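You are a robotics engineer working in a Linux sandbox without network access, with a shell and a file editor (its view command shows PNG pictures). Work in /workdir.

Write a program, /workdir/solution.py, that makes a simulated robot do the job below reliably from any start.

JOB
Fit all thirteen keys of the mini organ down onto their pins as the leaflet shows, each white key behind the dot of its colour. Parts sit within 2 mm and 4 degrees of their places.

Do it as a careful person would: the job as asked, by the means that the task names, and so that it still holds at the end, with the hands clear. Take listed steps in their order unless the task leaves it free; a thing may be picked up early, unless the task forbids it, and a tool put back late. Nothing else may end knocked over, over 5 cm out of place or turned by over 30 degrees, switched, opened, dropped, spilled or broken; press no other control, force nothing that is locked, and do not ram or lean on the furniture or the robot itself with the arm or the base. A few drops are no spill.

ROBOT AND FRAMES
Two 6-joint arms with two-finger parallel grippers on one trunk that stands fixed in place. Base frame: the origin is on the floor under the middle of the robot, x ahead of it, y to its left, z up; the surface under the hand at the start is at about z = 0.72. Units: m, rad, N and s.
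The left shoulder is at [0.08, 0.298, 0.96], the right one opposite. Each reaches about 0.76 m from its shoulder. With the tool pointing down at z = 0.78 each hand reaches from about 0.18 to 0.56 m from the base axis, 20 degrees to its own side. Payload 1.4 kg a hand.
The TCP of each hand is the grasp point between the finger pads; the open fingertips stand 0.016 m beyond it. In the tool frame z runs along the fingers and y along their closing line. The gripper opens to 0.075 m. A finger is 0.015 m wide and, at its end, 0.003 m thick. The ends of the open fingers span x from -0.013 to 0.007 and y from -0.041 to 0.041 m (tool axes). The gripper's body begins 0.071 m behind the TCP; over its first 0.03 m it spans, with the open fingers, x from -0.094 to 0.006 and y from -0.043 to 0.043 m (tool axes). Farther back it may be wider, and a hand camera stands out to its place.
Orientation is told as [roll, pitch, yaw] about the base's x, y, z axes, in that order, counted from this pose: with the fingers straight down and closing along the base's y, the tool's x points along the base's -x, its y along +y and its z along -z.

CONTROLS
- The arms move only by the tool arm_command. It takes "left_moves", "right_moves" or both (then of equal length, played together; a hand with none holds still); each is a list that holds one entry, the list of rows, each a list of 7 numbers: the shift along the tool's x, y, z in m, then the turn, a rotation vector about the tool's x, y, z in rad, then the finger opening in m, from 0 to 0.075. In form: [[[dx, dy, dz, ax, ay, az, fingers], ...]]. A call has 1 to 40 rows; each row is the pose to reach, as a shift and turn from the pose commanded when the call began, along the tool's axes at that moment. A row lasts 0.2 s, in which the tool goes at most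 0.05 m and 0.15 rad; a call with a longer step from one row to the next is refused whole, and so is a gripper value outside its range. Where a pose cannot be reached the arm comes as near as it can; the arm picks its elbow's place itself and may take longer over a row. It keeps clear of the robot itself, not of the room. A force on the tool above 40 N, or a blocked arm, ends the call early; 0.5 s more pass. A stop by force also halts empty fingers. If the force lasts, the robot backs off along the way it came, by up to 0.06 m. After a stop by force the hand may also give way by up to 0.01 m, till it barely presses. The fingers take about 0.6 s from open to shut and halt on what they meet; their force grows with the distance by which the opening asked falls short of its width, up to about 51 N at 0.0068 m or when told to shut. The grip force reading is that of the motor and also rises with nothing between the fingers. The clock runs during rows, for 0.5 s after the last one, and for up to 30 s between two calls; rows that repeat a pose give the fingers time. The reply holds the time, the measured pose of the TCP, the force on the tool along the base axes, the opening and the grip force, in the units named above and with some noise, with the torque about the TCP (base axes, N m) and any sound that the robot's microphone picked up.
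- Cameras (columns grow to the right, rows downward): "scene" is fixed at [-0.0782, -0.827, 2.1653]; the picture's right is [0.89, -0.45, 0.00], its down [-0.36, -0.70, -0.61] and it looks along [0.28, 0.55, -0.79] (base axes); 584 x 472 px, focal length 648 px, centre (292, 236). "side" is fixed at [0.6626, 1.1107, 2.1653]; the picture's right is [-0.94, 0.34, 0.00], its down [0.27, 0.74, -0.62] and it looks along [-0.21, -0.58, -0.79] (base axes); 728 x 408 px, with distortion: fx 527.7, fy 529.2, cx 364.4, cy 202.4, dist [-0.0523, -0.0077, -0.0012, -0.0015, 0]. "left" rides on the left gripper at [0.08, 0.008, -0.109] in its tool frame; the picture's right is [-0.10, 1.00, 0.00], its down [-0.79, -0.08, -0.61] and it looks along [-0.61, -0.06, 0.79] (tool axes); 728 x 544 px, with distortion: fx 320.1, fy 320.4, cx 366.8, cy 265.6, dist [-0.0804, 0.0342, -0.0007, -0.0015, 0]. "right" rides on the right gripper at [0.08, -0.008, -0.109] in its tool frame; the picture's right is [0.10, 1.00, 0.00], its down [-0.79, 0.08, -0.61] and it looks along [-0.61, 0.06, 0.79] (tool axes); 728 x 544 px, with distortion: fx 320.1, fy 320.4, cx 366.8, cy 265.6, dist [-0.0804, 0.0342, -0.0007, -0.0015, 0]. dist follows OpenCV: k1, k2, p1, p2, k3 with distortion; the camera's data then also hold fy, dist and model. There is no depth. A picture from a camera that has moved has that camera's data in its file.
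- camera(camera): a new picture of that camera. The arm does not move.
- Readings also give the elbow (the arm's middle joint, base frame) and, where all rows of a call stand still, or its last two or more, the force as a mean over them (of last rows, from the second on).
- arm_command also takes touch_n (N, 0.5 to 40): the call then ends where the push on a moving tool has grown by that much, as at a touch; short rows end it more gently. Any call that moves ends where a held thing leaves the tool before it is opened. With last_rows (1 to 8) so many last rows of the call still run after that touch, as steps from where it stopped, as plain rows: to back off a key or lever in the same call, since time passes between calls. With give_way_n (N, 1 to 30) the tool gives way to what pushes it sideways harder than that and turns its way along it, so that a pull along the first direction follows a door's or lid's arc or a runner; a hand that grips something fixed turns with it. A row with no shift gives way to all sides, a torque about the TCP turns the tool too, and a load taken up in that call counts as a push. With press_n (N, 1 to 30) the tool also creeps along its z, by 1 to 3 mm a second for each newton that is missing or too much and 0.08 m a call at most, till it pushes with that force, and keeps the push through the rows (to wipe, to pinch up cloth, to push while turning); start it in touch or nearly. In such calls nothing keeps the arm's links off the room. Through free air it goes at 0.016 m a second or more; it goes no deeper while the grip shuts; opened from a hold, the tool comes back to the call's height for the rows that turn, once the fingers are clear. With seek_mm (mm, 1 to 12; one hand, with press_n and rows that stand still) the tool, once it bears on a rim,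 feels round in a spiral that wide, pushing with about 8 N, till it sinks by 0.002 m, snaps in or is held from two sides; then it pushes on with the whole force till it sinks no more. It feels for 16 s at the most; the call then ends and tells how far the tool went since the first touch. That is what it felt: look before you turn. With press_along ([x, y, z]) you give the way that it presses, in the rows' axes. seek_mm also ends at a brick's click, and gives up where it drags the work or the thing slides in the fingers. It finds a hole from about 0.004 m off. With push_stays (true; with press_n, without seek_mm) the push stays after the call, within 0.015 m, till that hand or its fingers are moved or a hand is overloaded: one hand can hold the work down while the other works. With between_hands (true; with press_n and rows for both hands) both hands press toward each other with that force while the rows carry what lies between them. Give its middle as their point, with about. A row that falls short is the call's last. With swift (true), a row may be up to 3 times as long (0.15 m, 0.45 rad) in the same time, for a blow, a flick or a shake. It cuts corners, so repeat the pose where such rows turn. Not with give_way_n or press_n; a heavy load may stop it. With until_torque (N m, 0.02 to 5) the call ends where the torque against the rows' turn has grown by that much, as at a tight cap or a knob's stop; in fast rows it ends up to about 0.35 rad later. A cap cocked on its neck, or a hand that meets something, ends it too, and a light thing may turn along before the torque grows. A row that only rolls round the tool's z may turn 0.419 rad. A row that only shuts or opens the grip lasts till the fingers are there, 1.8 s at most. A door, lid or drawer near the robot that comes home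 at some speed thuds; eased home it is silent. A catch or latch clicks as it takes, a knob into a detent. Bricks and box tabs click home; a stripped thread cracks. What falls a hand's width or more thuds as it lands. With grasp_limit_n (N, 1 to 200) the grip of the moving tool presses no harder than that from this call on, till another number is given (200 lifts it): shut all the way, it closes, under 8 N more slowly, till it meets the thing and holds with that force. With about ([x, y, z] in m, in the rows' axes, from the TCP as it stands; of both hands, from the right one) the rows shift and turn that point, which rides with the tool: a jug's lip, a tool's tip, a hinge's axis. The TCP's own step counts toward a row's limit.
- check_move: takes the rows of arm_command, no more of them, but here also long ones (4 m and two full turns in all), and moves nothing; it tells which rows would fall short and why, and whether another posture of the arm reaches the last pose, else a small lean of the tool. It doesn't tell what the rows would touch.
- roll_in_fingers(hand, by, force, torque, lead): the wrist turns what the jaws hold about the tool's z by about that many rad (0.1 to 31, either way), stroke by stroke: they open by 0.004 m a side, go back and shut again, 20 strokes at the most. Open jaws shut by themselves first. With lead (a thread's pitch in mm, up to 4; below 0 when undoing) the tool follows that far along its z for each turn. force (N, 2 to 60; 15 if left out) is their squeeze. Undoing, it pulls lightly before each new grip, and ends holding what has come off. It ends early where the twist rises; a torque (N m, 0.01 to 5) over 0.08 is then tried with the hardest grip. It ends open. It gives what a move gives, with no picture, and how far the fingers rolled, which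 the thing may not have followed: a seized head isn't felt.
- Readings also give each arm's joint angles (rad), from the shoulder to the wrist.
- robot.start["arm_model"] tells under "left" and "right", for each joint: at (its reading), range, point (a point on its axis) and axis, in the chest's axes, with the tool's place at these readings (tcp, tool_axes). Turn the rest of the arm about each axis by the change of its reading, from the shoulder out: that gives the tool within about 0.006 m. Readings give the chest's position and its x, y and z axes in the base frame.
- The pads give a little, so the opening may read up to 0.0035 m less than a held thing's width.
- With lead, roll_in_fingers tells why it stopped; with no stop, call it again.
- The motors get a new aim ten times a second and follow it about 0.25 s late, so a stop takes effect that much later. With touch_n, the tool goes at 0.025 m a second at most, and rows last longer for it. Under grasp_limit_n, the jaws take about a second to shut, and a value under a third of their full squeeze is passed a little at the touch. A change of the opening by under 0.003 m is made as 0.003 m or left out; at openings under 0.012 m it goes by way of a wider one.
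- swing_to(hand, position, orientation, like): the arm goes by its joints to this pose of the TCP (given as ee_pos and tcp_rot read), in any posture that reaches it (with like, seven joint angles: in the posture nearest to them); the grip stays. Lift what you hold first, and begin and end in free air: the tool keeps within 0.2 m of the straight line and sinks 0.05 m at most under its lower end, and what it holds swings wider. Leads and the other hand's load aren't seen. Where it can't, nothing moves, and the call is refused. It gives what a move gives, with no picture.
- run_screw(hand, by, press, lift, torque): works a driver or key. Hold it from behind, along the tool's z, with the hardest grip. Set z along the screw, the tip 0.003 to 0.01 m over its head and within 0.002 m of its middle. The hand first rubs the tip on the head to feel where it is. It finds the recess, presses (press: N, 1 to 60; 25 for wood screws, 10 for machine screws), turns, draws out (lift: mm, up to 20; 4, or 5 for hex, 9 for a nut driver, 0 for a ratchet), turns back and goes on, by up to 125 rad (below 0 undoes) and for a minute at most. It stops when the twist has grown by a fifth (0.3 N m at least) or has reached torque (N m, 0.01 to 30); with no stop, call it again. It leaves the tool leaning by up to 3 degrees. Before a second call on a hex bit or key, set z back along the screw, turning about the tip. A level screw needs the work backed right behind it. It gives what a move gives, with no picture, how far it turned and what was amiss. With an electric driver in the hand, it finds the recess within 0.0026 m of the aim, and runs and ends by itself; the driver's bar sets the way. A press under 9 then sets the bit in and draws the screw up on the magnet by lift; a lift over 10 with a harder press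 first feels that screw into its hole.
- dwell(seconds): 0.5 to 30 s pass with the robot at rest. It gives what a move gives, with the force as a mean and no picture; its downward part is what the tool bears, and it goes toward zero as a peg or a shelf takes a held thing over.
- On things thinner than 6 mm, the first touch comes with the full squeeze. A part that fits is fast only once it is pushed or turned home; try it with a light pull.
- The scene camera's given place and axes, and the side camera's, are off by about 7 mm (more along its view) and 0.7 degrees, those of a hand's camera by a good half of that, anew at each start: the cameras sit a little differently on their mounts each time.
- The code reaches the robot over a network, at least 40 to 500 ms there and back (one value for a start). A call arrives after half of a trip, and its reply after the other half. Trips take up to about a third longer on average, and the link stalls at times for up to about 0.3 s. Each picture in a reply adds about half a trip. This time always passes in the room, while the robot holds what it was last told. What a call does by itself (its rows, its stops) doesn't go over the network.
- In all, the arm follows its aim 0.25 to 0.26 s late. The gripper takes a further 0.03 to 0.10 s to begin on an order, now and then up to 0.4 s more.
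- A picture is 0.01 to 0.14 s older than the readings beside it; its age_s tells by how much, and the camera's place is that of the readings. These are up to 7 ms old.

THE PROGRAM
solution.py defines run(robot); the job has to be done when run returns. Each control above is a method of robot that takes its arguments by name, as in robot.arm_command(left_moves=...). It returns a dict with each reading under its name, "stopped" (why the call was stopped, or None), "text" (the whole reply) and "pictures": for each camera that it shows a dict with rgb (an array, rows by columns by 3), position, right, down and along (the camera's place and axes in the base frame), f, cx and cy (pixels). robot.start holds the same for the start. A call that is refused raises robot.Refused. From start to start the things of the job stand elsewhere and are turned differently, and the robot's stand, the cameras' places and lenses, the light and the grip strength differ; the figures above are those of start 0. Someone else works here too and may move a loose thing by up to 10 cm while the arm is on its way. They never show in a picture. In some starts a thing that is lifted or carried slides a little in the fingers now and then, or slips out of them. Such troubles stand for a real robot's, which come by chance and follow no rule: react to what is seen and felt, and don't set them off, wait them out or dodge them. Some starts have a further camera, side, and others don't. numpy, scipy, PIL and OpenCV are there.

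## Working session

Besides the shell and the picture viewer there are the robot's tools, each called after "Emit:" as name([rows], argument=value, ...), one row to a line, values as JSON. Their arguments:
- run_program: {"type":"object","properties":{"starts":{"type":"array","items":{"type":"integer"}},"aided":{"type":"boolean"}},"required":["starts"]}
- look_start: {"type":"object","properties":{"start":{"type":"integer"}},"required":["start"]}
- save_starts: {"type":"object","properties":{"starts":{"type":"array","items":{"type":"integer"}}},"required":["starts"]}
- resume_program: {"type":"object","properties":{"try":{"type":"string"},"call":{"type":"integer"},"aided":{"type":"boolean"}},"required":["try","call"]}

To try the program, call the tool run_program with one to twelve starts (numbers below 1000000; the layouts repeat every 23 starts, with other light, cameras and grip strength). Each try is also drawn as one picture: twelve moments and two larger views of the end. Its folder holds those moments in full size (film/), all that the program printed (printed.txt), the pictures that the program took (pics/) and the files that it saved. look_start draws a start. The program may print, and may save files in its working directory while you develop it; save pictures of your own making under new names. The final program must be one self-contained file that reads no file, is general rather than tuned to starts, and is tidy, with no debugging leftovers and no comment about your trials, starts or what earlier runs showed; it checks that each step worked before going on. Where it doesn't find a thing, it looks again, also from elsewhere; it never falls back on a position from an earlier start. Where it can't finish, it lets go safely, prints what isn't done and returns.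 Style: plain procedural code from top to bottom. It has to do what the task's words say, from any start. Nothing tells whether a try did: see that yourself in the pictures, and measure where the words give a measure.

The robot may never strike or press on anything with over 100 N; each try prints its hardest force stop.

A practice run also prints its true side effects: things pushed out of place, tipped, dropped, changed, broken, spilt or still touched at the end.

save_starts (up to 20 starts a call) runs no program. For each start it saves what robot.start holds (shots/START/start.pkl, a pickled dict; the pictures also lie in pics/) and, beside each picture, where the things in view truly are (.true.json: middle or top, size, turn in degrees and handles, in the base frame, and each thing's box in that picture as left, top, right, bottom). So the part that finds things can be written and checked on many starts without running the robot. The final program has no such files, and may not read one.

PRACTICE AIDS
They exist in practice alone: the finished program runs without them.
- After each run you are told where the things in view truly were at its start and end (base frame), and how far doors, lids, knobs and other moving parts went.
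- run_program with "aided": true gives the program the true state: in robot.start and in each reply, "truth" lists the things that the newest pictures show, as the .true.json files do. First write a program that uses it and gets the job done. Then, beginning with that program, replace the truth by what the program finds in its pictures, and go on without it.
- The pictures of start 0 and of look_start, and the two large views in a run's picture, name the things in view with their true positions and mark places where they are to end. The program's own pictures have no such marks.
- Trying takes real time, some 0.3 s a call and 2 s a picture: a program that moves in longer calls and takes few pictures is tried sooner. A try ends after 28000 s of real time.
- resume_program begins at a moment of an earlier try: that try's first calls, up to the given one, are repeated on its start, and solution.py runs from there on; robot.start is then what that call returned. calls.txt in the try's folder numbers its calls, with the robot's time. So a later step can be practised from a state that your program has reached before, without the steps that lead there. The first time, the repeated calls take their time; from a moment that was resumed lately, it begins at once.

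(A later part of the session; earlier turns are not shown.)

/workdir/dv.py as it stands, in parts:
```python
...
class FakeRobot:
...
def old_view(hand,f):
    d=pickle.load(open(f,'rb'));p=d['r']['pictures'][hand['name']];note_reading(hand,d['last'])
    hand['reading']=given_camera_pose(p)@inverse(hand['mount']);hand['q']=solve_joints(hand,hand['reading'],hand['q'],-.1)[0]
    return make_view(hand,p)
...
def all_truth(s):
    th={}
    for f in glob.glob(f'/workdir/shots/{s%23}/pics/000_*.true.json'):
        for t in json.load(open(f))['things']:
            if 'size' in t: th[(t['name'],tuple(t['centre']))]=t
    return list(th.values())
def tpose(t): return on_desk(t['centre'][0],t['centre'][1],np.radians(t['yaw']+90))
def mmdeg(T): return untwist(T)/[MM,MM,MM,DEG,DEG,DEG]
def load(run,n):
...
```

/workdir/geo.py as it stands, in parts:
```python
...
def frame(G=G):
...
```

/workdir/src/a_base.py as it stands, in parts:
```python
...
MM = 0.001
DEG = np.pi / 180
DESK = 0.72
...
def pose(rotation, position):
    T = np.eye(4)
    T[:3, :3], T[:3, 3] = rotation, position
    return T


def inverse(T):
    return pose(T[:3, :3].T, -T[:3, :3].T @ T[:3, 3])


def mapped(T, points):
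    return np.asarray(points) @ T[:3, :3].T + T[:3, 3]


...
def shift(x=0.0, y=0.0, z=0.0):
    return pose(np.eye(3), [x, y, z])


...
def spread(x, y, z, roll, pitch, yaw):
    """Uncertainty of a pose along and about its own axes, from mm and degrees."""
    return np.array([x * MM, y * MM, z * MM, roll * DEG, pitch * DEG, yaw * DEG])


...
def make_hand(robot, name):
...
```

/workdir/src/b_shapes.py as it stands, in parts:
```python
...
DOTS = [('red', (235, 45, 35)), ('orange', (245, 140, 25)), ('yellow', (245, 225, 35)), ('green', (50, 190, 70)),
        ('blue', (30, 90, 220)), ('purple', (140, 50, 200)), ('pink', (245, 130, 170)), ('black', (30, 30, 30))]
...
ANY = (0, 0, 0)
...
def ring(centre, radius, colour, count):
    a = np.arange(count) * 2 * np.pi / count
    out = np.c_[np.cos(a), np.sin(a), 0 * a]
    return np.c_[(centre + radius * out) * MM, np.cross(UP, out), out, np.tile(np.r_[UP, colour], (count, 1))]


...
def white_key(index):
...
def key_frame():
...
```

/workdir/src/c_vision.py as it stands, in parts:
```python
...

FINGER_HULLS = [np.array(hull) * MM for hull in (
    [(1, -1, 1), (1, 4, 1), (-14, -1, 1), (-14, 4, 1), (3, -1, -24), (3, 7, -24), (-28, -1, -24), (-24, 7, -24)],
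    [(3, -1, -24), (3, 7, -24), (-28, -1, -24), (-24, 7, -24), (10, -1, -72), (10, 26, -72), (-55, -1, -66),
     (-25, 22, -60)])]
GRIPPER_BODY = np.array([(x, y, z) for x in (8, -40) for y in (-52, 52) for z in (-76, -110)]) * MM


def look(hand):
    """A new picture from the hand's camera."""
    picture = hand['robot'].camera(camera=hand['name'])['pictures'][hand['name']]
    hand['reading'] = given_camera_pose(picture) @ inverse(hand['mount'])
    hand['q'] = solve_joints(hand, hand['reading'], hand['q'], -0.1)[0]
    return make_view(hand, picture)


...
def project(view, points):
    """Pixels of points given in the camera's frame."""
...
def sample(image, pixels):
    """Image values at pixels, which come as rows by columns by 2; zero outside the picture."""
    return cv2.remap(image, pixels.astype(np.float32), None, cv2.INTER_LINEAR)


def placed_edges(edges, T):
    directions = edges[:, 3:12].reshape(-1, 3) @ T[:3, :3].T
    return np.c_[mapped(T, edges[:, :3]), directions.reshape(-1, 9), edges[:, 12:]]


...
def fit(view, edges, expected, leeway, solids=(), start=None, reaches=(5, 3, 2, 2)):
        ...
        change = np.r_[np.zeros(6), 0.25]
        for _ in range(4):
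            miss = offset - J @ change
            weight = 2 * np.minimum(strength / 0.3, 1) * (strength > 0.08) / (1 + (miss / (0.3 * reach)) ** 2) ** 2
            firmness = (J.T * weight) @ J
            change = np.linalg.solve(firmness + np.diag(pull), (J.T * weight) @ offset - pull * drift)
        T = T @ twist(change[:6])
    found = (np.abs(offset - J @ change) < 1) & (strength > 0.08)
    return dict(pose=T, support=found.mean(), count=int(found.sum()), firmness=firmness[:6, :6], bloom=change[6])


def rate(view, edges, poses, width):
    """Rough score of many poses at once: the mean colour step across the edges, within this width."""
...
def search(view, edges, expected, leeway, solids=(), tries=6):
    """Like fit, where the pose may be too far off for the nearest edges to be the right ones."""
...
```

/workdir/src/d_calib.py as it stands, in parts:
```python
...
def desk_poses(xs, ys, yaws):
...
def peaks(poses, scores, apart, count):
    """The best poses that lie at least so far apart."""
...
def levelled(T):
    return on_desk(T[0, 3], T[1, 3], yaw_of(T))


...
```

View /workdir/v/a.png

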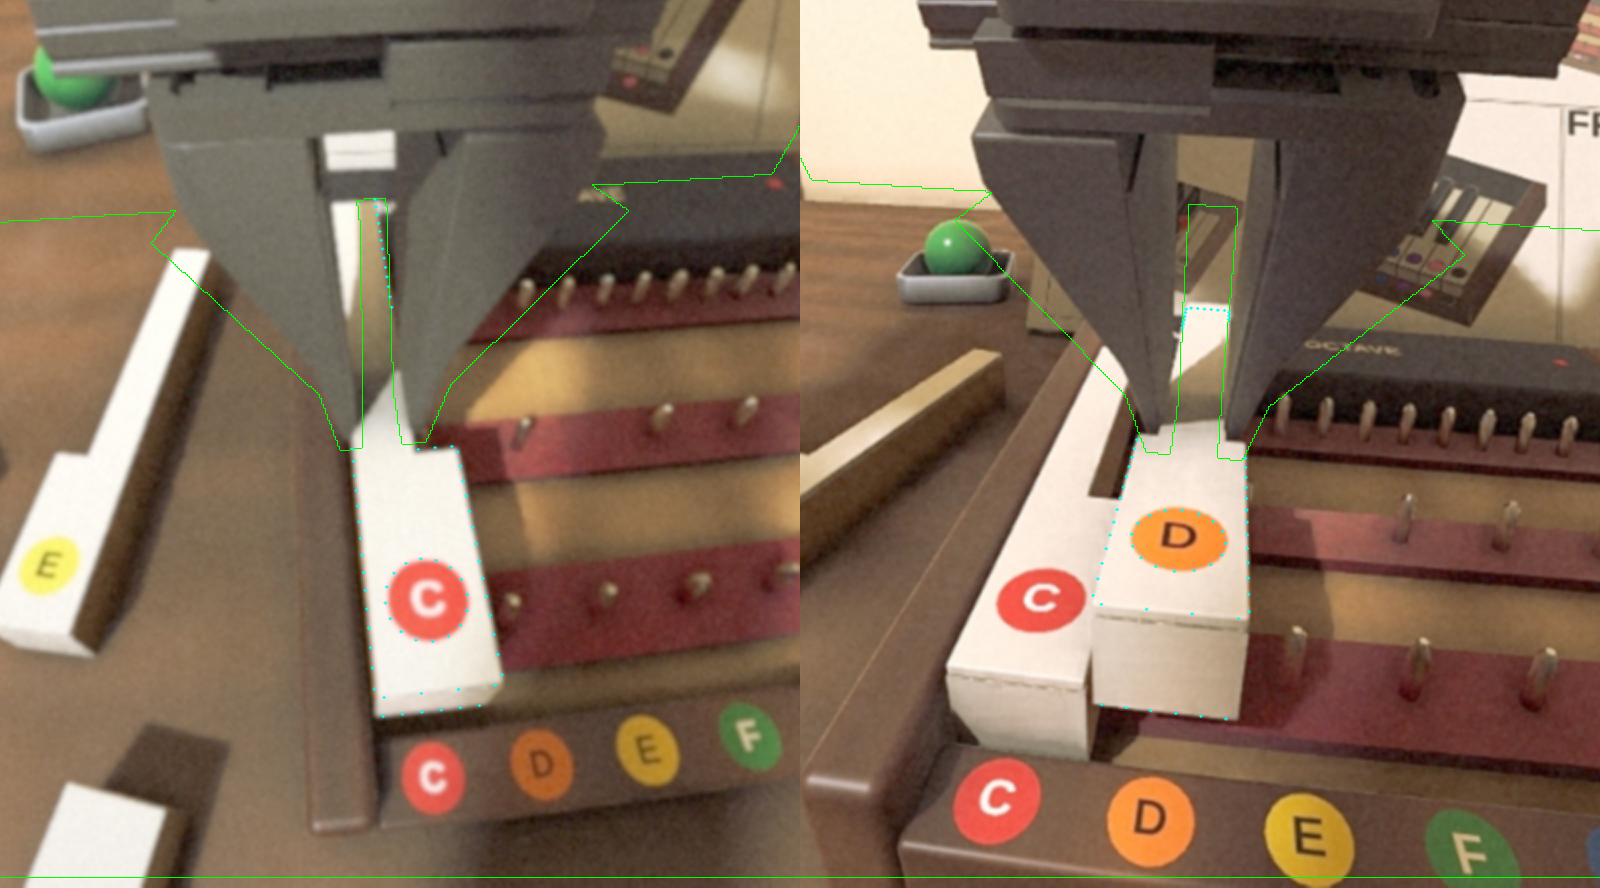

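```bash
cd /workdir && python3 - <<'E'
p='src/c_vision.py';s=open(p).read()
i=s.index("FINGER_HULLS");j=s.index("def look(")
s=s[:i]+'''FINGER_HULLS = [np.array(hull) * MM for hull in (
    [(1, -0.5, 1), (1, 4, 1), (-14, -0.5, 1), (2, -0.5, -25), (2, 6.5, -25), (-28, -0.5, -25)],
    [(2, -0.5, -25), (2, 6.5, -25), (-28, -0.5, -25), (3, -0.5, -85), (3, 23, -70), (3, 26, -85), (-60, -0.5, -75)])]
GRIPPER_BODY = np.array([(x, y, z) for x in (5, -40) for y in (-52, 52) for z in (-80, -110)]) * MM


'''+s[j:]
s=s.replace(", bloom=change[6])",")")
open(p,'w').write(s)
E
cat > src/e_survey.py <<'E'


# ---------------------------------------------------------------- finding the keys

LYING = spread(4, 4, 1.5, 0.5, 0.4, 5)


def others(things, key):
    return [thing for thing in things if thing is not key]


def colour_at(view, T, places):
    """Median colour at places on a thing, given in mm."""
    pixels = project(view, mapped(inverse(view['pose']) @ T, np.array(places) * MM))
    return np.median(sample(view['image'], pixels[None])[0], axis=0) + 1


def dot_misfits(view, T):
    """How far the dot of the white key at this pose is from each of the eight colours."""
    def shade(colour):
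        return colour / max(max(colour), 0.6)

    dot = colour_at(view, T, ring([-51.4, 0, 21], 5.8, ANY, 12)[:, :3] / MM)
    white = colour_at(view, T, [(x, y, 21) for x in (-63, -40) for y in (-7, 7)])
    return np.array([np.linalg.norm(shade(dot / white) - shade(np.array(colour) / 245)) for _, colour in DOTS])


def open_desk(view, frame, spacing, yaws):
    """Poses on the desk around the frame that the camera is near to and has in its picture."""
    x, y = frame['pose'][:2, 3]
    poses = desk_poses(np.arange(x - 0.38, x + 0.3, spacing), np.arange(y - 0.5, y + 0.5, spacing), [0.0])
    points = mapped(inverse(view['pose']), poses[:, :3, 3] + [0, 0, 0.02])
    keep = (np.linalg.norm(points, axis=1) < 0.45) & (points[:, 2] > 0.05)
    keep &= np.abs(mapped(inverse(frame['pose']), poses[:, :3, 3])).max(1) > 0.105
    keep[keep] = sample(view['clear'], project(view, points[keep])[:, None].reshape(1, -1, 2)[:, :32000]).ravel()[:keep.sum()] > 0
    return (poses[keep, None] @ desk_poses([0.0], [0.0], yaws) @ shift(z=-DESK)).reshape(-1, 4, 4)


def spot_white_keys(view, frame):
    """Sightings of white keys: score, index and pose."""
    shapes = [white_key(index) for index in range(8)]
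    head = shapes[1]['edges'][shapes[1]['edges'][:, 0] < -19 * MM]
    to_head = shift(-45 * MM)
    poses = open_desk(view, frame, 4 * MM, np.arange(0, 360, 12) * DEG)
    scores = rate(view, placed_edges(head[::3], inverse(to_head)), poses, 3.5 * MM)
    sightings = []
    for T in peaks(poses, scores, 0.015, 24):
        result = search(view, head, T @ inverse(to_head), LYING, tries=1)
        if result['support'] < 0.6:
            continue
        misfits = dot_misfits(view, result['pose'])
        fits = [search(view, shapes[index]['edges'], levelled(result['pose']), LYING / [2, 2, 1, 1, 1, 2], tries=1)
                for index in np.argsort(misfits)[:2]]
        for index, result in zip(np.argsort(misfits), fits):
            if result['support'] > 0.7 and result['count'] > 55 and misfits[index] < 0.5:
                sightings.append((result['support'] - misfits[index], index, result['pose']))
    return sightings
E
cat > dsets.py <<'E'
from dv import *
def datasets(pat='sbw'):
    Gb,res,OB=pickle.load(open('bundle.pkl','rb'))
    for s in (2,4,9,12):
        st=pickle.load(open(f'runs/006_start{s}/start.pkl','rb'));F=key_frame();th=all_truth(s);F['pose']=tpose([t for t in th if t['name']=='key frame'][0])
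        for h in ('left','right'):
            hand=make_hand(FakeRobot(st),h)
            for f in sorted(glob.glob(f'runs/006_start{s}/{h}_[{pat}]*.pkl')):
                if f in res:
                    v=old_view(hand,f);v['pose']=res[f];yield f[14:-4],v,F,th,np.eye(4)
    for s in (1,6):
        th=all_truth(s)
        for n in range(23,31):
            v,h,things,d=load(f'010_start{s}',n);F=things[0];yield f'{s}/{n}',v,F,th,F['pose']@inverse(tpose([t for t in th if t['name']=='key frame'][0]))
E
cat > t12.py <<'E'
from dsets import *
import time
for name,v,F,th,X in datasets('sw'):
    t=time.time();o=''
    for sc,i,T in spot_white_keys(v,F):
        tr=[t_ for t_ in th if t_['name']==DOTS[i][0]+'-dot key'][0];e=mmdeg(inverse(X@tpose(tr))@T);ok=np.abs(e[:2]).max()<8 and abs(e[5])<3
        o+=' %s%s%.2f'%('' if ok else '!!',DOTS[i][0][:3],sc)
    print(name,'%.1fs'%(time.time()-t),o)
E
sed -i 's/    keep\[keep\] = sample.*/    keep \&= sample(view["clear"], project(view, points)[None])[0] > 0/' src/e_survey.py; python3 t12.py 2>&1 | tail -70
```

```text
Traceback (most recent call last):
  File "/workdir/t12.py", line 5, in <module>
    for sc,i,T in spot_white_keys(v,F):
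                  ~~~~~~~~~~~~~~~^^^^^
  File "/workdir/src/e_survey.py", line 44, in spot_white_keys
    poses = open_desk(view, frame, 4 * MM, np.arange(0, 360, 12) * DEG)
  File "/workdir/src/e_survey.py", line 35, in open_desk
    keep &= sample(view["clear"], project(view, points)[None])[0] > 0
            ~~~~~~^^^^^^^^^^^^^^^^^^^^^^^^^^^^^^^^^^^^^^^^^^^^
  File "/workdir/src/c_vision.py", line 55, in sample
    return cv2.remap(image, pixels.astype(np.float32), None, cv2.INTER_LINEAR)
           ~~~~~~~~~^^^^^^^^^^^^^^^^^^^^^^^^^^^^^^^^^^^^^^^^^^^^^^^^^^^^^^^^^^
cv2.error: OpenCV(4.12.0) /io/opencv/modules/imgproc/src/imgwarp.cpp:1713: error: (-215:Assertion failed) dst.cols < SHRT_MAX && dst.rows < SHRT_MAX && src.cols < SHRT_MAX && src.rows < SHRT_MAX in function 'remap'
```

```bash
cd /workdir && ls && wc -l src/*.py && cat src/a_base.py
```

```text
bundle.pkl
devhook.py
dsets.py
dv.py
e1.py
e2.py
e3.py
e4.py
exp1.py
exp2.py
exp3.py
exp4.py
exp5.py
exp6.py
geo.py
k0.py
kin.py
lib0.py
lib1.py
mk.sh
pics
poses.pkl
runs
shots
solution.py
src
start0
summ.py
t1.out
t1.py
t10.py
t11.py
t12.py
t2.py
t3.py
t4.py
t5.py
t6.py
t7.py
t8.py
t9.py
v
vis.py
vw.py
  236 src/a_base.py
  104 src/b_shapes.py
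  178 src/c_vision.py
  135 src/d_calib.py
   57 src/e_survey.py
  105 src/f_work.py
  815 total
"""Fit the thirteen keys of the mini organ onto their pins.

The hand cameras do all the measuring: edge models of the frame and the keys are fitted to their
pictures. The frame also serves to calibrate each arm. Each key is then taken by the top of its
sides, brought over its pins under the eye of the camera, lowered, let go and pressed home.

Poses are 4 x 4 matrices in the base frame. A key's x runs from its front to its rear, the frame's
x from its row of dots to its back; both have y to the left and the origin under their middle.
"""
import cv2
import numpy as np
from scipy.optimize import least_squares, linear_sum_assignment
from scipy.spatial.transform import Rotation

MM = 0.001
DEG = np.pi / 180
DESK = 0.72
RANDOM = np.random.default_rng(0)


class Trouble(Exception):
    """A step did not work out."""


# ---------------------------------------------------------------- poses

def pose(rotation, position):
    T = np.eye(4)
    T[:3, :3], T[:3, 3] = rotation, position
    return T


def inverse(T):
    return pose(T[:3, :3].T, -T[:3, :3].T @ T[:3, 3])


def mapped(T, points):
    return np.asarray(points) @ T[:3, :3].T + T[:3, 3]


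def turn(vector):
    return cv2.Rodrigues(np.asarray(vector, float))[0]


def twist(v):
    """Pose from a shift and a rotation vector."""
    return pose(turn(v[3:]), v[:3])


def untwist(T):
    return np.r_[T[:3, 3], Rotation.from_matrix(T[:3, :3]).as_rotvec()]


def shift(x=0.0, y=0.0, z=0.0):
    return pose(np.eye(3), [x, y, z])


def on_desk(x, y, yaw):
    return pose(turn([0, 0, yaw]), [x, y, DESK])


def yaw_of(T):
    return np.arctan2(T[1, 0], T[0, 0])


def tilt_of(T):
    return np.arccos(min(T[2, 2], 1.0))


def tool_pose(position, pitch=0.0, yaw=0.0, roll=0.0):
    return pose(Rotation.from_euler('xyz', [roll, pitch, yaw]).as_matrix() * [-1, 1, -1], position)


def tool_angles(T):
    """Roll, pitch and yaw of a tool pose."""
    return Rotation.from_matrix(T[:3, :3] * [-1, 1, -1]).as_euler('xyz')


def spread(x, y, z, roll, pitch, yaw):
    """Uncertainty of a pose along and about its own axes, from mm and degrees."""
    return np.array([x * MM, y * MM, z * MM, roll * DEG, pitch * DEG, yaw * DEG])


def nearest_rotation(axes):
    u, _, vt = np.linalg.svd(np.array(axes, float).T)
    return u @ vt


# ---------------------------------------------------------------- arms

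JOINTS = [0, 1, 3, 4, 5, 6]
ELBOW_BENT = 0.5


def make_hand(robot, name):
    model = robot.start['arm_model'][name]
    chest = np.array(robot.start['chest position'])
    axes = np.array(model['axis'])[JOINTS]
    hand = dict(robot=robot, name=name, side=1 if name == 'left' else -1,
                zero=np.array(model['at'])[JOINTS], limits=np.array(model['range'])[JOINTS],
                pivots=np.array(model['point'])[JOINTS] + chest,
                axes=axes / np.linalg.norm(axes, axis=1)[:, None],
                home=pose(nearest_rotation(model['tool_axes']), model['tcp'] + chest),
                error=np.zeros(18), opening=0.075, key=None, grip=None)
    note_reading(hand, robot.start)
    hand['mount'] = inverse(hand['reading']) @ given_camera_pose(robot.start['pictures'][name])
    hand['tip'] = inverse(hand['mount']) @ shift(5 * MM, 0, 16 * MM)
    return hand


def given_camera_pose(picture):
    return pose(nearest_rotation([picture['right'], picture['down'], picture['along']]), picture['position'])


def chain_pose(hand, q):
    """Tool pose at these joint angles, and its Jacobian."""
    T, axes, pivots = np.eye(4), [], []
    for axis, pivot, angle in zip(hand['axes'], hand['pivots'], q - hand['zero']):
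        axes.append(T[:3, :3] @ axis)
        pivots.append(mapped(T, pivot))
        R = turn(axis * angle)
        T = T @ pose(R, pivot - R @ pivot)
    T = T @ hand['home']
    return T, np.vstack([np.cross(axes, T[:3, 3] - pivots).T, np.transpose(axes)])


def solve_joints(hand, goal, q, margin):
    """Joint angles that come nearest to a tool pose, and how far they miss it."""
    weight = np.array([1, 1, 1, 0.2, 0.2, 0.2])
    for _ in range(30):
        T, J = chain_pose(hand, q)
        miss = weight * np.r_[goal[:3, 3] - T[:3, 3], untwist(goal @ inverse(T))[3:]]
        if np.linalg.norm(miss) < 1e-5:
            break
        J = J * weight[:, None]
        step = np.linalg.solve(J.T @ J + 1e-5 * np.eye(6), J.T @ miss)
        q = np.clip(q + step * min(1, 0.5 / np.abs(step).max()),
                    hand['limits'][:, 0] + margin, hand['limits'][:, 1] - margin)
    return q, np.linalg.norm(miss)


def note_reading(hand, reply):
    name = hand['name']
    roll, pitch, yaw = reply[name + '_tcp_rot']
    hand['reading'] = tool_pose(reply[name + '_ee_pos'], pitch, yaw, roll)
    hand['q'] = solve_joints(hand, hand['reading'], np.array(reply[name + '_joint angles'])[JOINTS], -0.1)[0]
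    hand['gap'] = reply[name + '_finger_gap']


def camera_pose(hand, q, error):
    """Where the camera truly is, given the errors of the arm's base, joints and camera mount."""
    return twist(error[:6]) @ chain_pose(hand, q + error[6:12])[0] @ hand['mount'] @ twist(error[12:])


def tip_pose(hand):
    """True pose of the fingertips: tool axes, at the corner of the pads that faces the camera."""
    return camera_pose(hand, hand['q'], hand['error']) @ hand['tip']


def joints_for(hand, goal, margin=0.0):
    """Joint readings that bring the fingertips to a pose, or None if it is out of reach."""
    error = hand['error']
    tool = inverse(twist(error[:6])) @ goal @ inverse(hand['mount'] @ twist(error[12:]) @ hand['tip'])
    q, miss = solve_joints(hand, tool, hand['zero'], -0.1)
    q = q - error[6:12]
    inside = np.all((q > hand['limits'][:, 0] + margin) & (q < hand['limits'][:, 1] - margin))
    return q if miss < 1e-4 and inside and q[2] > ELBOW_BENT + margin else None


def reachable(hand, goal):
    return joints_for(hand, goal, margin=0.08) is not None


def within_reach(hand, goal):
    """The pose, drawn toward the shoulder as far as it takes for the arm to get there."""
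    inward = (hand['pivots'][0] - goal[:3, 3]) * [1, 1, 0]
    for share in np.arange(0, 0.4, 0.015):
        if joints_for(hand, shift(*share * inward) @ goal, margin=0.02) is not None:
            return shift(*share * inward) @ goal
    return goal


def send(hand, rows):
    try:
        reply = hand['robot'].arm_command(**{hand['name'] + '_moves': [rows]})
    except hand['robot'].Refused as refusal:
        raise Trouble(f'the {hand["name"]} arm refused a move: {refusal}')
    note_reading(hand, reply)
    if reply['stopped']:
        raise Trouble(f'the {hand["name"]} arm was stopped: {reply["stopped"]}')


def move(hand, goal, step=0.035, opening=None):
    """Take the fingertips to a pose along a straight line, by so much a row."""
    q = joints_for(hand, goal)
    if q is None:
        raise Trouble(f'the {hand["name"]} arm cannot reach {np.round(goal[:3, 3], 3)}')
    if opening is not None:
        hand['opening'] = opening
    start, end = hand['reading'], chain_pose(hand, q)[0]
    way, angles = end[:3, 3] - start[:3, 3], tool_angles(end) - tool_angles(start)
    count = int(np.clip(max(np.linalg.norm(way) / step, np.abs(angles).sum() / 0.12) + 1, 1, 40))
    rows = []
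    for share in np.arange(1, count + 1) / count:
        roll, pitch, yaw = tool_angles(start) + share * angles
        row = untwist(inverse(start) @ tool_pose(start[:3, 3] + share * way, pitch, yaw, roll))
        rows.append([*map(float, row), float(hand['opening'])])
    send(hand, rows)


def set_fingers(hand, opening):
    hand['opening'] = opening
    send(hand, [[0.0] * 6 + [float(opening)]] * 3)


def raise_to(hand, height):
    """Straight up, if the fingertips are lower than this over the desk."""
    for _ in range(3):
        tip = tip_pose(hand)
        rise = DESK + height - tip[2, 3]
        if rise < 8 * MM:
            return
        move(hand, within_reach(hand, shift(z=rise) @ tip), step=0.02)


def travel(hand, goal, height=0.07, opening=None):
    """Up to a safe height over the desk, across, and down to the goal."""
    raise_to(hand, height)
    rise = max(0.0, DESK + height - goal[2, 3])
    move(hand, within_reach(hand, shift(z=rise) @ goal), opening=opening)
    if rise > 0:
        move(hand, goal, step=0.015)


def park(hand):
    travel(hand, tool_pose([0.27, hand['side'] * 0.38, 0.97]), height=0.12)
```

```bash
cd /workdir && cat src/b_shapes.py src/c_vision.py
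```

```text
# ---------------------------------------------------------------- shapes, in mm

DOTS = [('red', (235, 45, 35)), ('orange', (245, 140, 25)), ('yellow', (245, 225, 35)), ('green', (50, 190, 70)),
        ('blue', (30, 90, 220)), ('purple', (140, 50, 200)), ('pink', (245, 130, 170)), ('black', (30, 30, 30))]
RAIL_COLOUR = (90, 60, 45)
KEY_PITCH = 23.5
SHARP_PLACES = [73.1, 44.4, 2.6, -23.5, -49.6]
SLOT = 14.5
FELT_TOP = 16.0
PIN_TOP = 31.0

# How much more log red, green and blue there is inside an edge than outside. ANY is any change.
WHITE = (0, 0.3, 0.7)
DARK = (-0.7, -0.3, 0)
GREY = (-1, 0.5, 0.5)
FELT = (1, -1, 0)
BOARD = (-0.6, 1.5, -0.6)
ANY = (0, 0, 0)
UP = (0, 0, 1)


def edge(a, b, out, face, colour, count, trim=1.5):
    """Points along a straight edge: place, tangent, way out, normal of the face and colour step."""
    a, b = np.array(a, float), np.array(b, float)
    length = np.linalg.norm(b - a)
    along = (b - a) / length
    points = a + np.linspace(trim, length - trim, count)[:, None] * along
    return np.c_[points * MM, np.tile(np.r_[along, out, face, colour], (count, 1))]


def ring(centre, radius, colour, count):
    a = np.arange(count) * 2 * np.pi / count
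    out = np.c_[np.cos(a), np.sin(a), 0 * a]
    return np.c_[(centre + radius * out) * MM, np.cross(UP, out), out, np.tile(np.r_[UP, colour], (count, 1))]


def box(x0, x1, y0, y1, z1):
    return np.array([[x0, y0, 0], [x1, y1, z1]]) * MM


def white_key(index):
    y = (3.5 - index) * KEY_PITCH
    end, neck, half, top = 67.5, -19.5, 11.25, 21.0
    left = min([half] + [s - SLOT / 2 - y for s in SHARP_PLACES if s > y])
    right = max([-half] + [s + SLOT / 2 - y for s in SHARP_PLACES if s < y])
    edges = [ring([-51.4, 0, top], 7.75, ANY, 16),
             edge((-end, half, top), (-end, -half, top), (-1, 0, 0), UP, WHITE, 4),
             edge((-end, half, 0), (-end, -half, 0), (0, 0, -1), (-1, 0, 0), WHITE, 6),
             edge((end, left, top), (end, right, top), (1, 0, 0), UP, WHITE, 6)]
    for s, tail in ((1, left), (-1, right)):
        edges += [edge((-end, s * half, top), (neck, s * half, top), (0, s, 0), UP, WHITE, 14),
                  edge((neck, tail, top), (end, tail, top), (0, s, 0), UP, WHITE, 24)]
        if abs(tail) < half:
            edges.append(edge((neck, tail, top), (neck, s * half, top), (1, 0, 0), UP, WHITE, 3, trim=1))
    return dict(name=DOTS[index][0] + '-dot key', sharp=False, edges=np.vstack(edges),
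                boxes=[box(-end, neck, -half, half, top), box(neck, end, right, left, top)],
                length=2 * end * MM, height=top * MM, width=(left - right) * MM, middle=(left + right) / 2 * MM,
                pins=np.array([[-45.5, 0, 0], [55.5, 0, 0]]) * MM, seat=shift(-16.5 * MM, y * MM, FELT_TOP * MM),
                pose=None, seated=False)


def sharp_key():
    end, half, body, brow, crown, top = 42.5, 6.25, 21.1, -36.6, 5.25, 32.2
    slope = (-1, 0, 0.55)
    edges = [edge((end, crown, top), (end, -crown, top), (1, 0, 0), UP, ANY, 5),
             edge((brow, crown, top), (brow, -crown, top), (-1, 0, 0), UP, ANY, 5),
             edge((-end, half, body), (-end, -half, body), (-1, 0, -1), slope, ANY, 5)]
    for s in (1, -1):
        edges += [edge((brow, s * crown, top), (end, s * crown, top), (0, s, 0), UP, GREY, 22),
                  edge((brow, s * crown, top), (-end, s * half, body), (0, s, 0), slope, ANY, 4),
                  edge((-end, s * half, 0), (end, s * half, 0), (0, 0, -1), (0, s, 0), DARK, 16),
                  edge((s * end, half, 0), (s * end, -half, 0), (0, 0, -1), (s, 0, 0), DARK, 4),
                  edge((end, s * half, 0), (end, s * half, body), (1, 0, 0), (0, s, 0), DARK, 6),
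                  edge((end, s * crown, top), (end, s * half, body), (1, 0, 0), (0, s, 0.1), DARK, 3),
                  edge((-end, s * half, 0), (-end, s * half, body), (-1, 0, 0), (0, s, 0), DARK, 6)]
    return dict(name='sharp key', sharp=True, edges=np.vstack(edges),
                boxes=[box(-end, end, -half, half, body), box(brow, end, -crown, crown, top)],
                length=2 * end * MM, height=top * MM, width=2 * half * MM, middle=0.0,
                pins=np.array([[-22.5, 0, 0], [30.5, 0, 0]]) * MM, seat=None, pose=None, seated=False)


def key_frame():
    board, rail, wall = 12.4, 22.4, 94.4

    def across(x, z, out, colour):
        return edge((x, -88, z), (x, 88, z), (out, 0, 0), UP, colour, 30)

    edges = [across(x, FELT_TOP, 1, FELT) for x in (-49.8, -3.7)]
    edges += [across(x, board, -1, (0.4, -1.0, 0)) for x in (-74.1, -24.2, 27.8)]
    edges += [across(49.5, FELT_TOP, 1, (1, -0.3, -0.3)), across(-86.4, rail, 1, (0.3, -1.0, 0))]
    for index, (_, colour) in enumerate(DOTS):
        step = np.log(colour) - np.log(RAIL_COLOUR)
        step -= 0.6 * step.mean()
        edges.append(ring([-94.5, (3.5 - index) * KEY_PITCH, rail], 6.5, step / np.linalg.norm(step), 12))
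    for s in (1, -1):
        edges += [edge((a, s * wall, board), (b, s * wall, board), (0, s, 0), (0, -s, 0), BOARD, 6)
                  for a, b in ((-43, -25), (5, 27))]
        edges += [edge((a, s * wall, FELT_TOP), (b, s * wall, FELT_TOP), (0, s, 0), (0, -s, 0), FELT, 6)
                  for a, b in ((-74, -50), (-24, -4))]
    return dict(name='key frame', edges=np.vstack(edges), pose=None,
                boxes=[box(-103, 103, 95, 109, 33), box(-103, 103, -109, -95, 33),
                       box(-102, -87, -95, 95, rail), box(53, 103, -95, 95, 32)])


# ---------------------------------------------------------------- fitting shapes to pictures

FINGER_HULLS = [np.array(hull) * MM for hull in (
    [(1, -0.5, 1), (1, 4, 1), (-14, -0.5, 1), (2, -0.5, -25), (2, 6.5, -25), (-28, -0.5, -25)],
    [(2, -0.5, -25), (2, 6.5, -25), (-28, -0.5, -25), (3, -0.5, -85), (3, 23, -70), (3, 26, -85), (-60, -0.5, -75)])]
GRIPPER_BODY = np.array([(x, y, z) for x in (5, -40) for y in (-52, 52) for z in (-80, -110)]) * MM


def look(hand):
    """A new picture from the hand's camera."""
    picture = hand['robot'].camera(camera=hand['name'])['pictures'][hand['name']]
    hand['reading'] = given_camera_pose(picture) @ inverse(hand['mount'])
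    hand['q'] = solve_joints(hand, hand['reading'], hand['q'], -0.1)[0]
    return make_view(hand, picture)


def make_view(hand, picture):
    view = dict(q=hand['q'], pose=camera_pose(hand, hand['q'], hand['error']),
                image=cv2.GaussianBlur(picture['rgb'].astype(np.float32), (0, 0), 0.7),
                lens=np.array([[picture['f'], 0, picture['cx'] - 0.5],
                               [0, picture.get('fy', picture['f']), picture['cy'] - 0.5], [0, 0, 1]]),
                distortion=np.array(picture.get('dist', [0] * 5), float))
    clear = np.zeros(view['image'].shape[:2], np.uint8)
    clear[5:-5, 5:-5] = 1
    fingers = [(hull + [0, hand['gap'] / 2, 0]) * [1, s, 1] for hull in FINGER_HULLS for s in (1, -1)]
    for part in fingers + [GRIPPER_BODY]:
        corners = project(view, mapped(hand['tip'], part)).astype(np.int32)
        cv2.fillConvexPoly(clear, cv2.convexHull(corners), 0)
    view['clear'] = clear
    return view


def project(view, points):
    """Pixels of points given in the camera's frame."""
    depth = np.maximum(points[..., 2], 1e-3)
    x, y = np.clip(points[..., 0] / depth, -3, 3), np.clip(points[..., 1] / depth, -3, 3)
    k1, k2, p1, p2, k3 = map(float, view['distortion'])
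    (fx, _, cx), (_, fy, cy) = view['lens'][:2].tolist()
    r = np.minimum(x * x + y * y, 3.0)
    scale = 1 + r * (k1 + r * (k2 + r * k3))
    return np.stack([fx * (x * scale + 2 * p1 * x * y + p2 * (r + 2 * x * x)) + cx,
                     fy * (y * scale + p1 * (r + 2 * y * y) + 2 * p2 * x * y) + cy], -1)


def rays(view, pixels):
    flat = cv2.undistortPoints(np.array(pixels, float).reshape(-1, 1, 2), view['lens'], view['distortion'])
    out = np.c_[flat[:, 0], np.ones(len(flat))]
    return out / np.linalg.norm(out, axis=1)[:, None]


def sample(image, pixels):
    """Image values at pixels, which come as rows by columns by 2; zero outside the picture."""
    return cv2.remap(image, pixels.astype(np.float32), None, cv2.INTER_LINEAR)


def placed_edges(edges, T):
    directions = edges[:, 3:12].reshape(-1, 3) @ T[:3, :3].T
    return np.c_[mapped(T, edges[:, :3]), directions.reshape(-1, 9), edges[:, 12:]]


def solids_of(things):
    return [(thing['pose'], corners) for thing in things if thing['pose'] is not None for corners in thing['boxes']]


def visible(view, edges, T, solids):
    """Which edge points face the camera and are hidden neither by the gripper nor by a solid."""
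    local = placed_edges(edges, inverse(view['pose']) @ T)
    points = local[:, :3]
    distance = np.linalg.norm(points, axis=1)
    seen = (points[:, 2] > 0.02) & ((local[:, 9:12] * points).sum(1) < -0.05 * distance)
    seen &= sample(view['clear'], project(view, points)[None])[0] > 0
    for place, corners in solids:
        to_solid = inverse(place) @ view['pose']
        ray = points @ to_solid[:3, :3].T + 1e-9
        a, b = (corners - to_solid[:3, 3])[:, None] / ray
        enter, leave = np.minimum(a, b).max(1), np.maximum(a, b).min(1)
        seen &= ~((enter < leave) & (leave > 0) & (enter < 1 - 3 * MM / distance))
    return seen


def colour_step(step, colours):
    """Size of a step in log colour, of the kind that each edge expects."""
    return np.where(np.any(colours, axis=-1), (step * colours).sum(-1), 0.6 * np.linalg.norm(step, axis=-1))


def find_edges(view, pixels, normals, colours, reach):
    """The picture's edge near each model point: its offset in pixels, its strength and its glare."""
    k = np.arange(-reach - 3, reach + 4)
    line = pixels[:, None] + k[:, None] * normals[:, None]
    aside = 1.2 * normals[:, None, ::-1] * [1, -1]
    profile = sum(sample(view['image'], line + s * aside) for s in (-1, 0, 1)) / 3
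    logs = np.log(profile + 6)
    step = colour_step(logs[:, :-2] - logs[:, 2:], colours[:, None])
    inner = step[:, 2:-2]
    merit = np.sqrt(np.maximum(inner, 0)) * (inner >= step[:, 1:-3]) * (inner >= step[:, 3:-1])
    merit *= np.exp(-0.5 * (k[3:-3] / reach) ** 2)
    best, rows = merit.argmax(1) + 3, np.arange(len(pixels))
    window = profile[rows[:, None], best[:, None] + np.arange(-3, 4)]
    rise = window[:, 1] - window[:, 5]
    slope = np.maximum(((window[:, :-1] - window[:, 1:]) * rise[:, None]).sum(2), 0) ** 2
    offset = k[best] + slope @ (np.arange(6) - 2.5) / (slope.sum(1) + 1e-9)
    glare = ((window[:, 0] / 255) ** 4 - (window[:, 6] / 255) ** 4).mean(1)
    return offset, np.where(merit.max(1) > 0, step[rows, best - 1], 0), glare


def fit(view, edges, expected, leeway, solids=(), start=None, reaches=(5, 3, 2, 2)):
    """Pose that best lays the edges on the picture, with a pull toward the expected pose.

    Also tells what share of the visible edge points found an edge, how many those are, and how
    firmly the picture fixes the pose."""
    T = expected if start is None else start
    for reach in reaches:
        used = edges[visible(view, edges, T, solids)]
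        if len(used) < 12:
            return dict(pose=T, support=0.0, count=0, firmness=np.zeros((6, 6)))
        to_camera = inverse(view['pose']) @ T
        pixels = project(view, mapped(to_camera, used[:, :3]))
        flow = np.stack([project(view, mapped(to_camera, used[:, :3] + d)) - pixels for d in np.eye(3) * 1e-6], 2) / 1e-6
        normals = np.einsum('nij,nj->ni', flow, used[:, 3:6])[:, ::-1] * [1, -1]
        normals *= np.sign(np.einsum('ni,nij,nj->n', normals, flow, used[:, 6:9]))[:, None]
        normals /= np.linalg.norm(normals, axis=1)[:, None] + 1e-12
        offset, strength, glare = find_edges(view, pixels, normals, used[:, 12:], reach)
        gain = np.einsum('ni,nij->nj', normals, flow)
        # The seventh unknown is how far overexposed white bleeds over its edges.
        J = np.c_[gain, np.cross(used[:, :3], gain), glare]
        pull, drift = 1 / np.r_[leeway, 0.4] ** 2, np.r_[untwist(inverse(expected) @ T), -0.25]
        change = np.r_[np.zeros(6), 0.25]
        for _ in range(4):
            miss = offset - J @ change
            weight = 2 * np.minimum(strength / 0.3, 1) * (strength > 0.08) / (1 + (miss / (0.3 * reach)) ** 2) ** 2
            firmness = (J.T * weight) @ J
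            change = np.linalg.solve(firmness + np.diag(pull), (J.T * weight) @ offset - pull * drift)
        T = T @ twist(change[:6])
    found = (np.abs(offset - J @ change) < 1) & (strength > 0.08)
    return dict(pose=T, support=found.mean(), count=int(found.sum()), firmness=firmness[:6, :6])


def rate(view, edges, poses, width):
    """Rough score of many poses at once: the mean colour step across the edges, within this width."""
    poses = (inverse(view['pose']) @ poses).astype(np.float32)
    edges = edges.astype(np.float32)
    if 'logs' not in view:
        view['logs'] = np.dstack([np.log(cv2.GaussianBlur(view['image'], (0, 0), 0.8) + 6), view['clear']])
    scores = []
    for part in np.array_split(poses, len(poses) // 4000 + 1):
        back = part[:, :3, :3].transpose(0, 2, 1)
        points, out = edges[:, :3] @ back + part[:, None, :3, 3], edges[:, 6:9] @ back * np.float32(width)
        inside, outside = (sample(view['logs'], project(view, points + s * out)) for s in (-1, 1))
        seen = inside[..., 3] * outside[..., 3] * ((edges[:, 9:12] @ back * points).sum(2) < 0)
        step = np.clip(colour_step((inside - outside)[..., :3], edges[:, 12:]), -0.3, 0.5)
        scores.append((step * seen).sum(1) / np.maximum(seen.sum(1), 0.5 * len(edges)))
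    return np.concatenate(scores)


def scattered(T, leeway, count):
    """Poses strewn about a pose, itself the first."""
    changes = RANDOM.normal(size=(count, 6)) * leeway
    changes[0] = 0
    poses = np.tile(np.eye(4), (count, 1, 1))
    poses[:, :3, :3], poses[:, :3, 3] = Rotation.from_rotvec(changes[:, 3:]).as_matrix(), changes[:, :3]
    return T @ poses


def search(view, edges, expected, leeway, solids=(), tries=6):
    """Like fit, where the pose may be too far off for the nearest edges to be the right ones."""
    fits = [fit(view, edges, expected, leeway, solids)]
    used = edges[visible(view, edges, expected, solids)]
    if len(used) >= 12:
        used = used[::len(used) // 70 + 1]
        poses = scattered(expected, leeway, 800 * tries)
        for T in poses[np.argsort(-rate(view, used, poses, 4 * MM))[:tries]]:
            for share, width in ((0.4, 3 * MM), (0.15, 1.5 * MM)):
                poses = scattered(T, leeway * share, 500)
                T = poses[rate(view, used, poses, width).argmax()]
            fits.append(fit(view, edges, expected, leeway, solids, start=T, reaches=(8, 5, 3, 2, 2)))
    return max(fits, key=lambda result: result['count'] * result['support'])
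```

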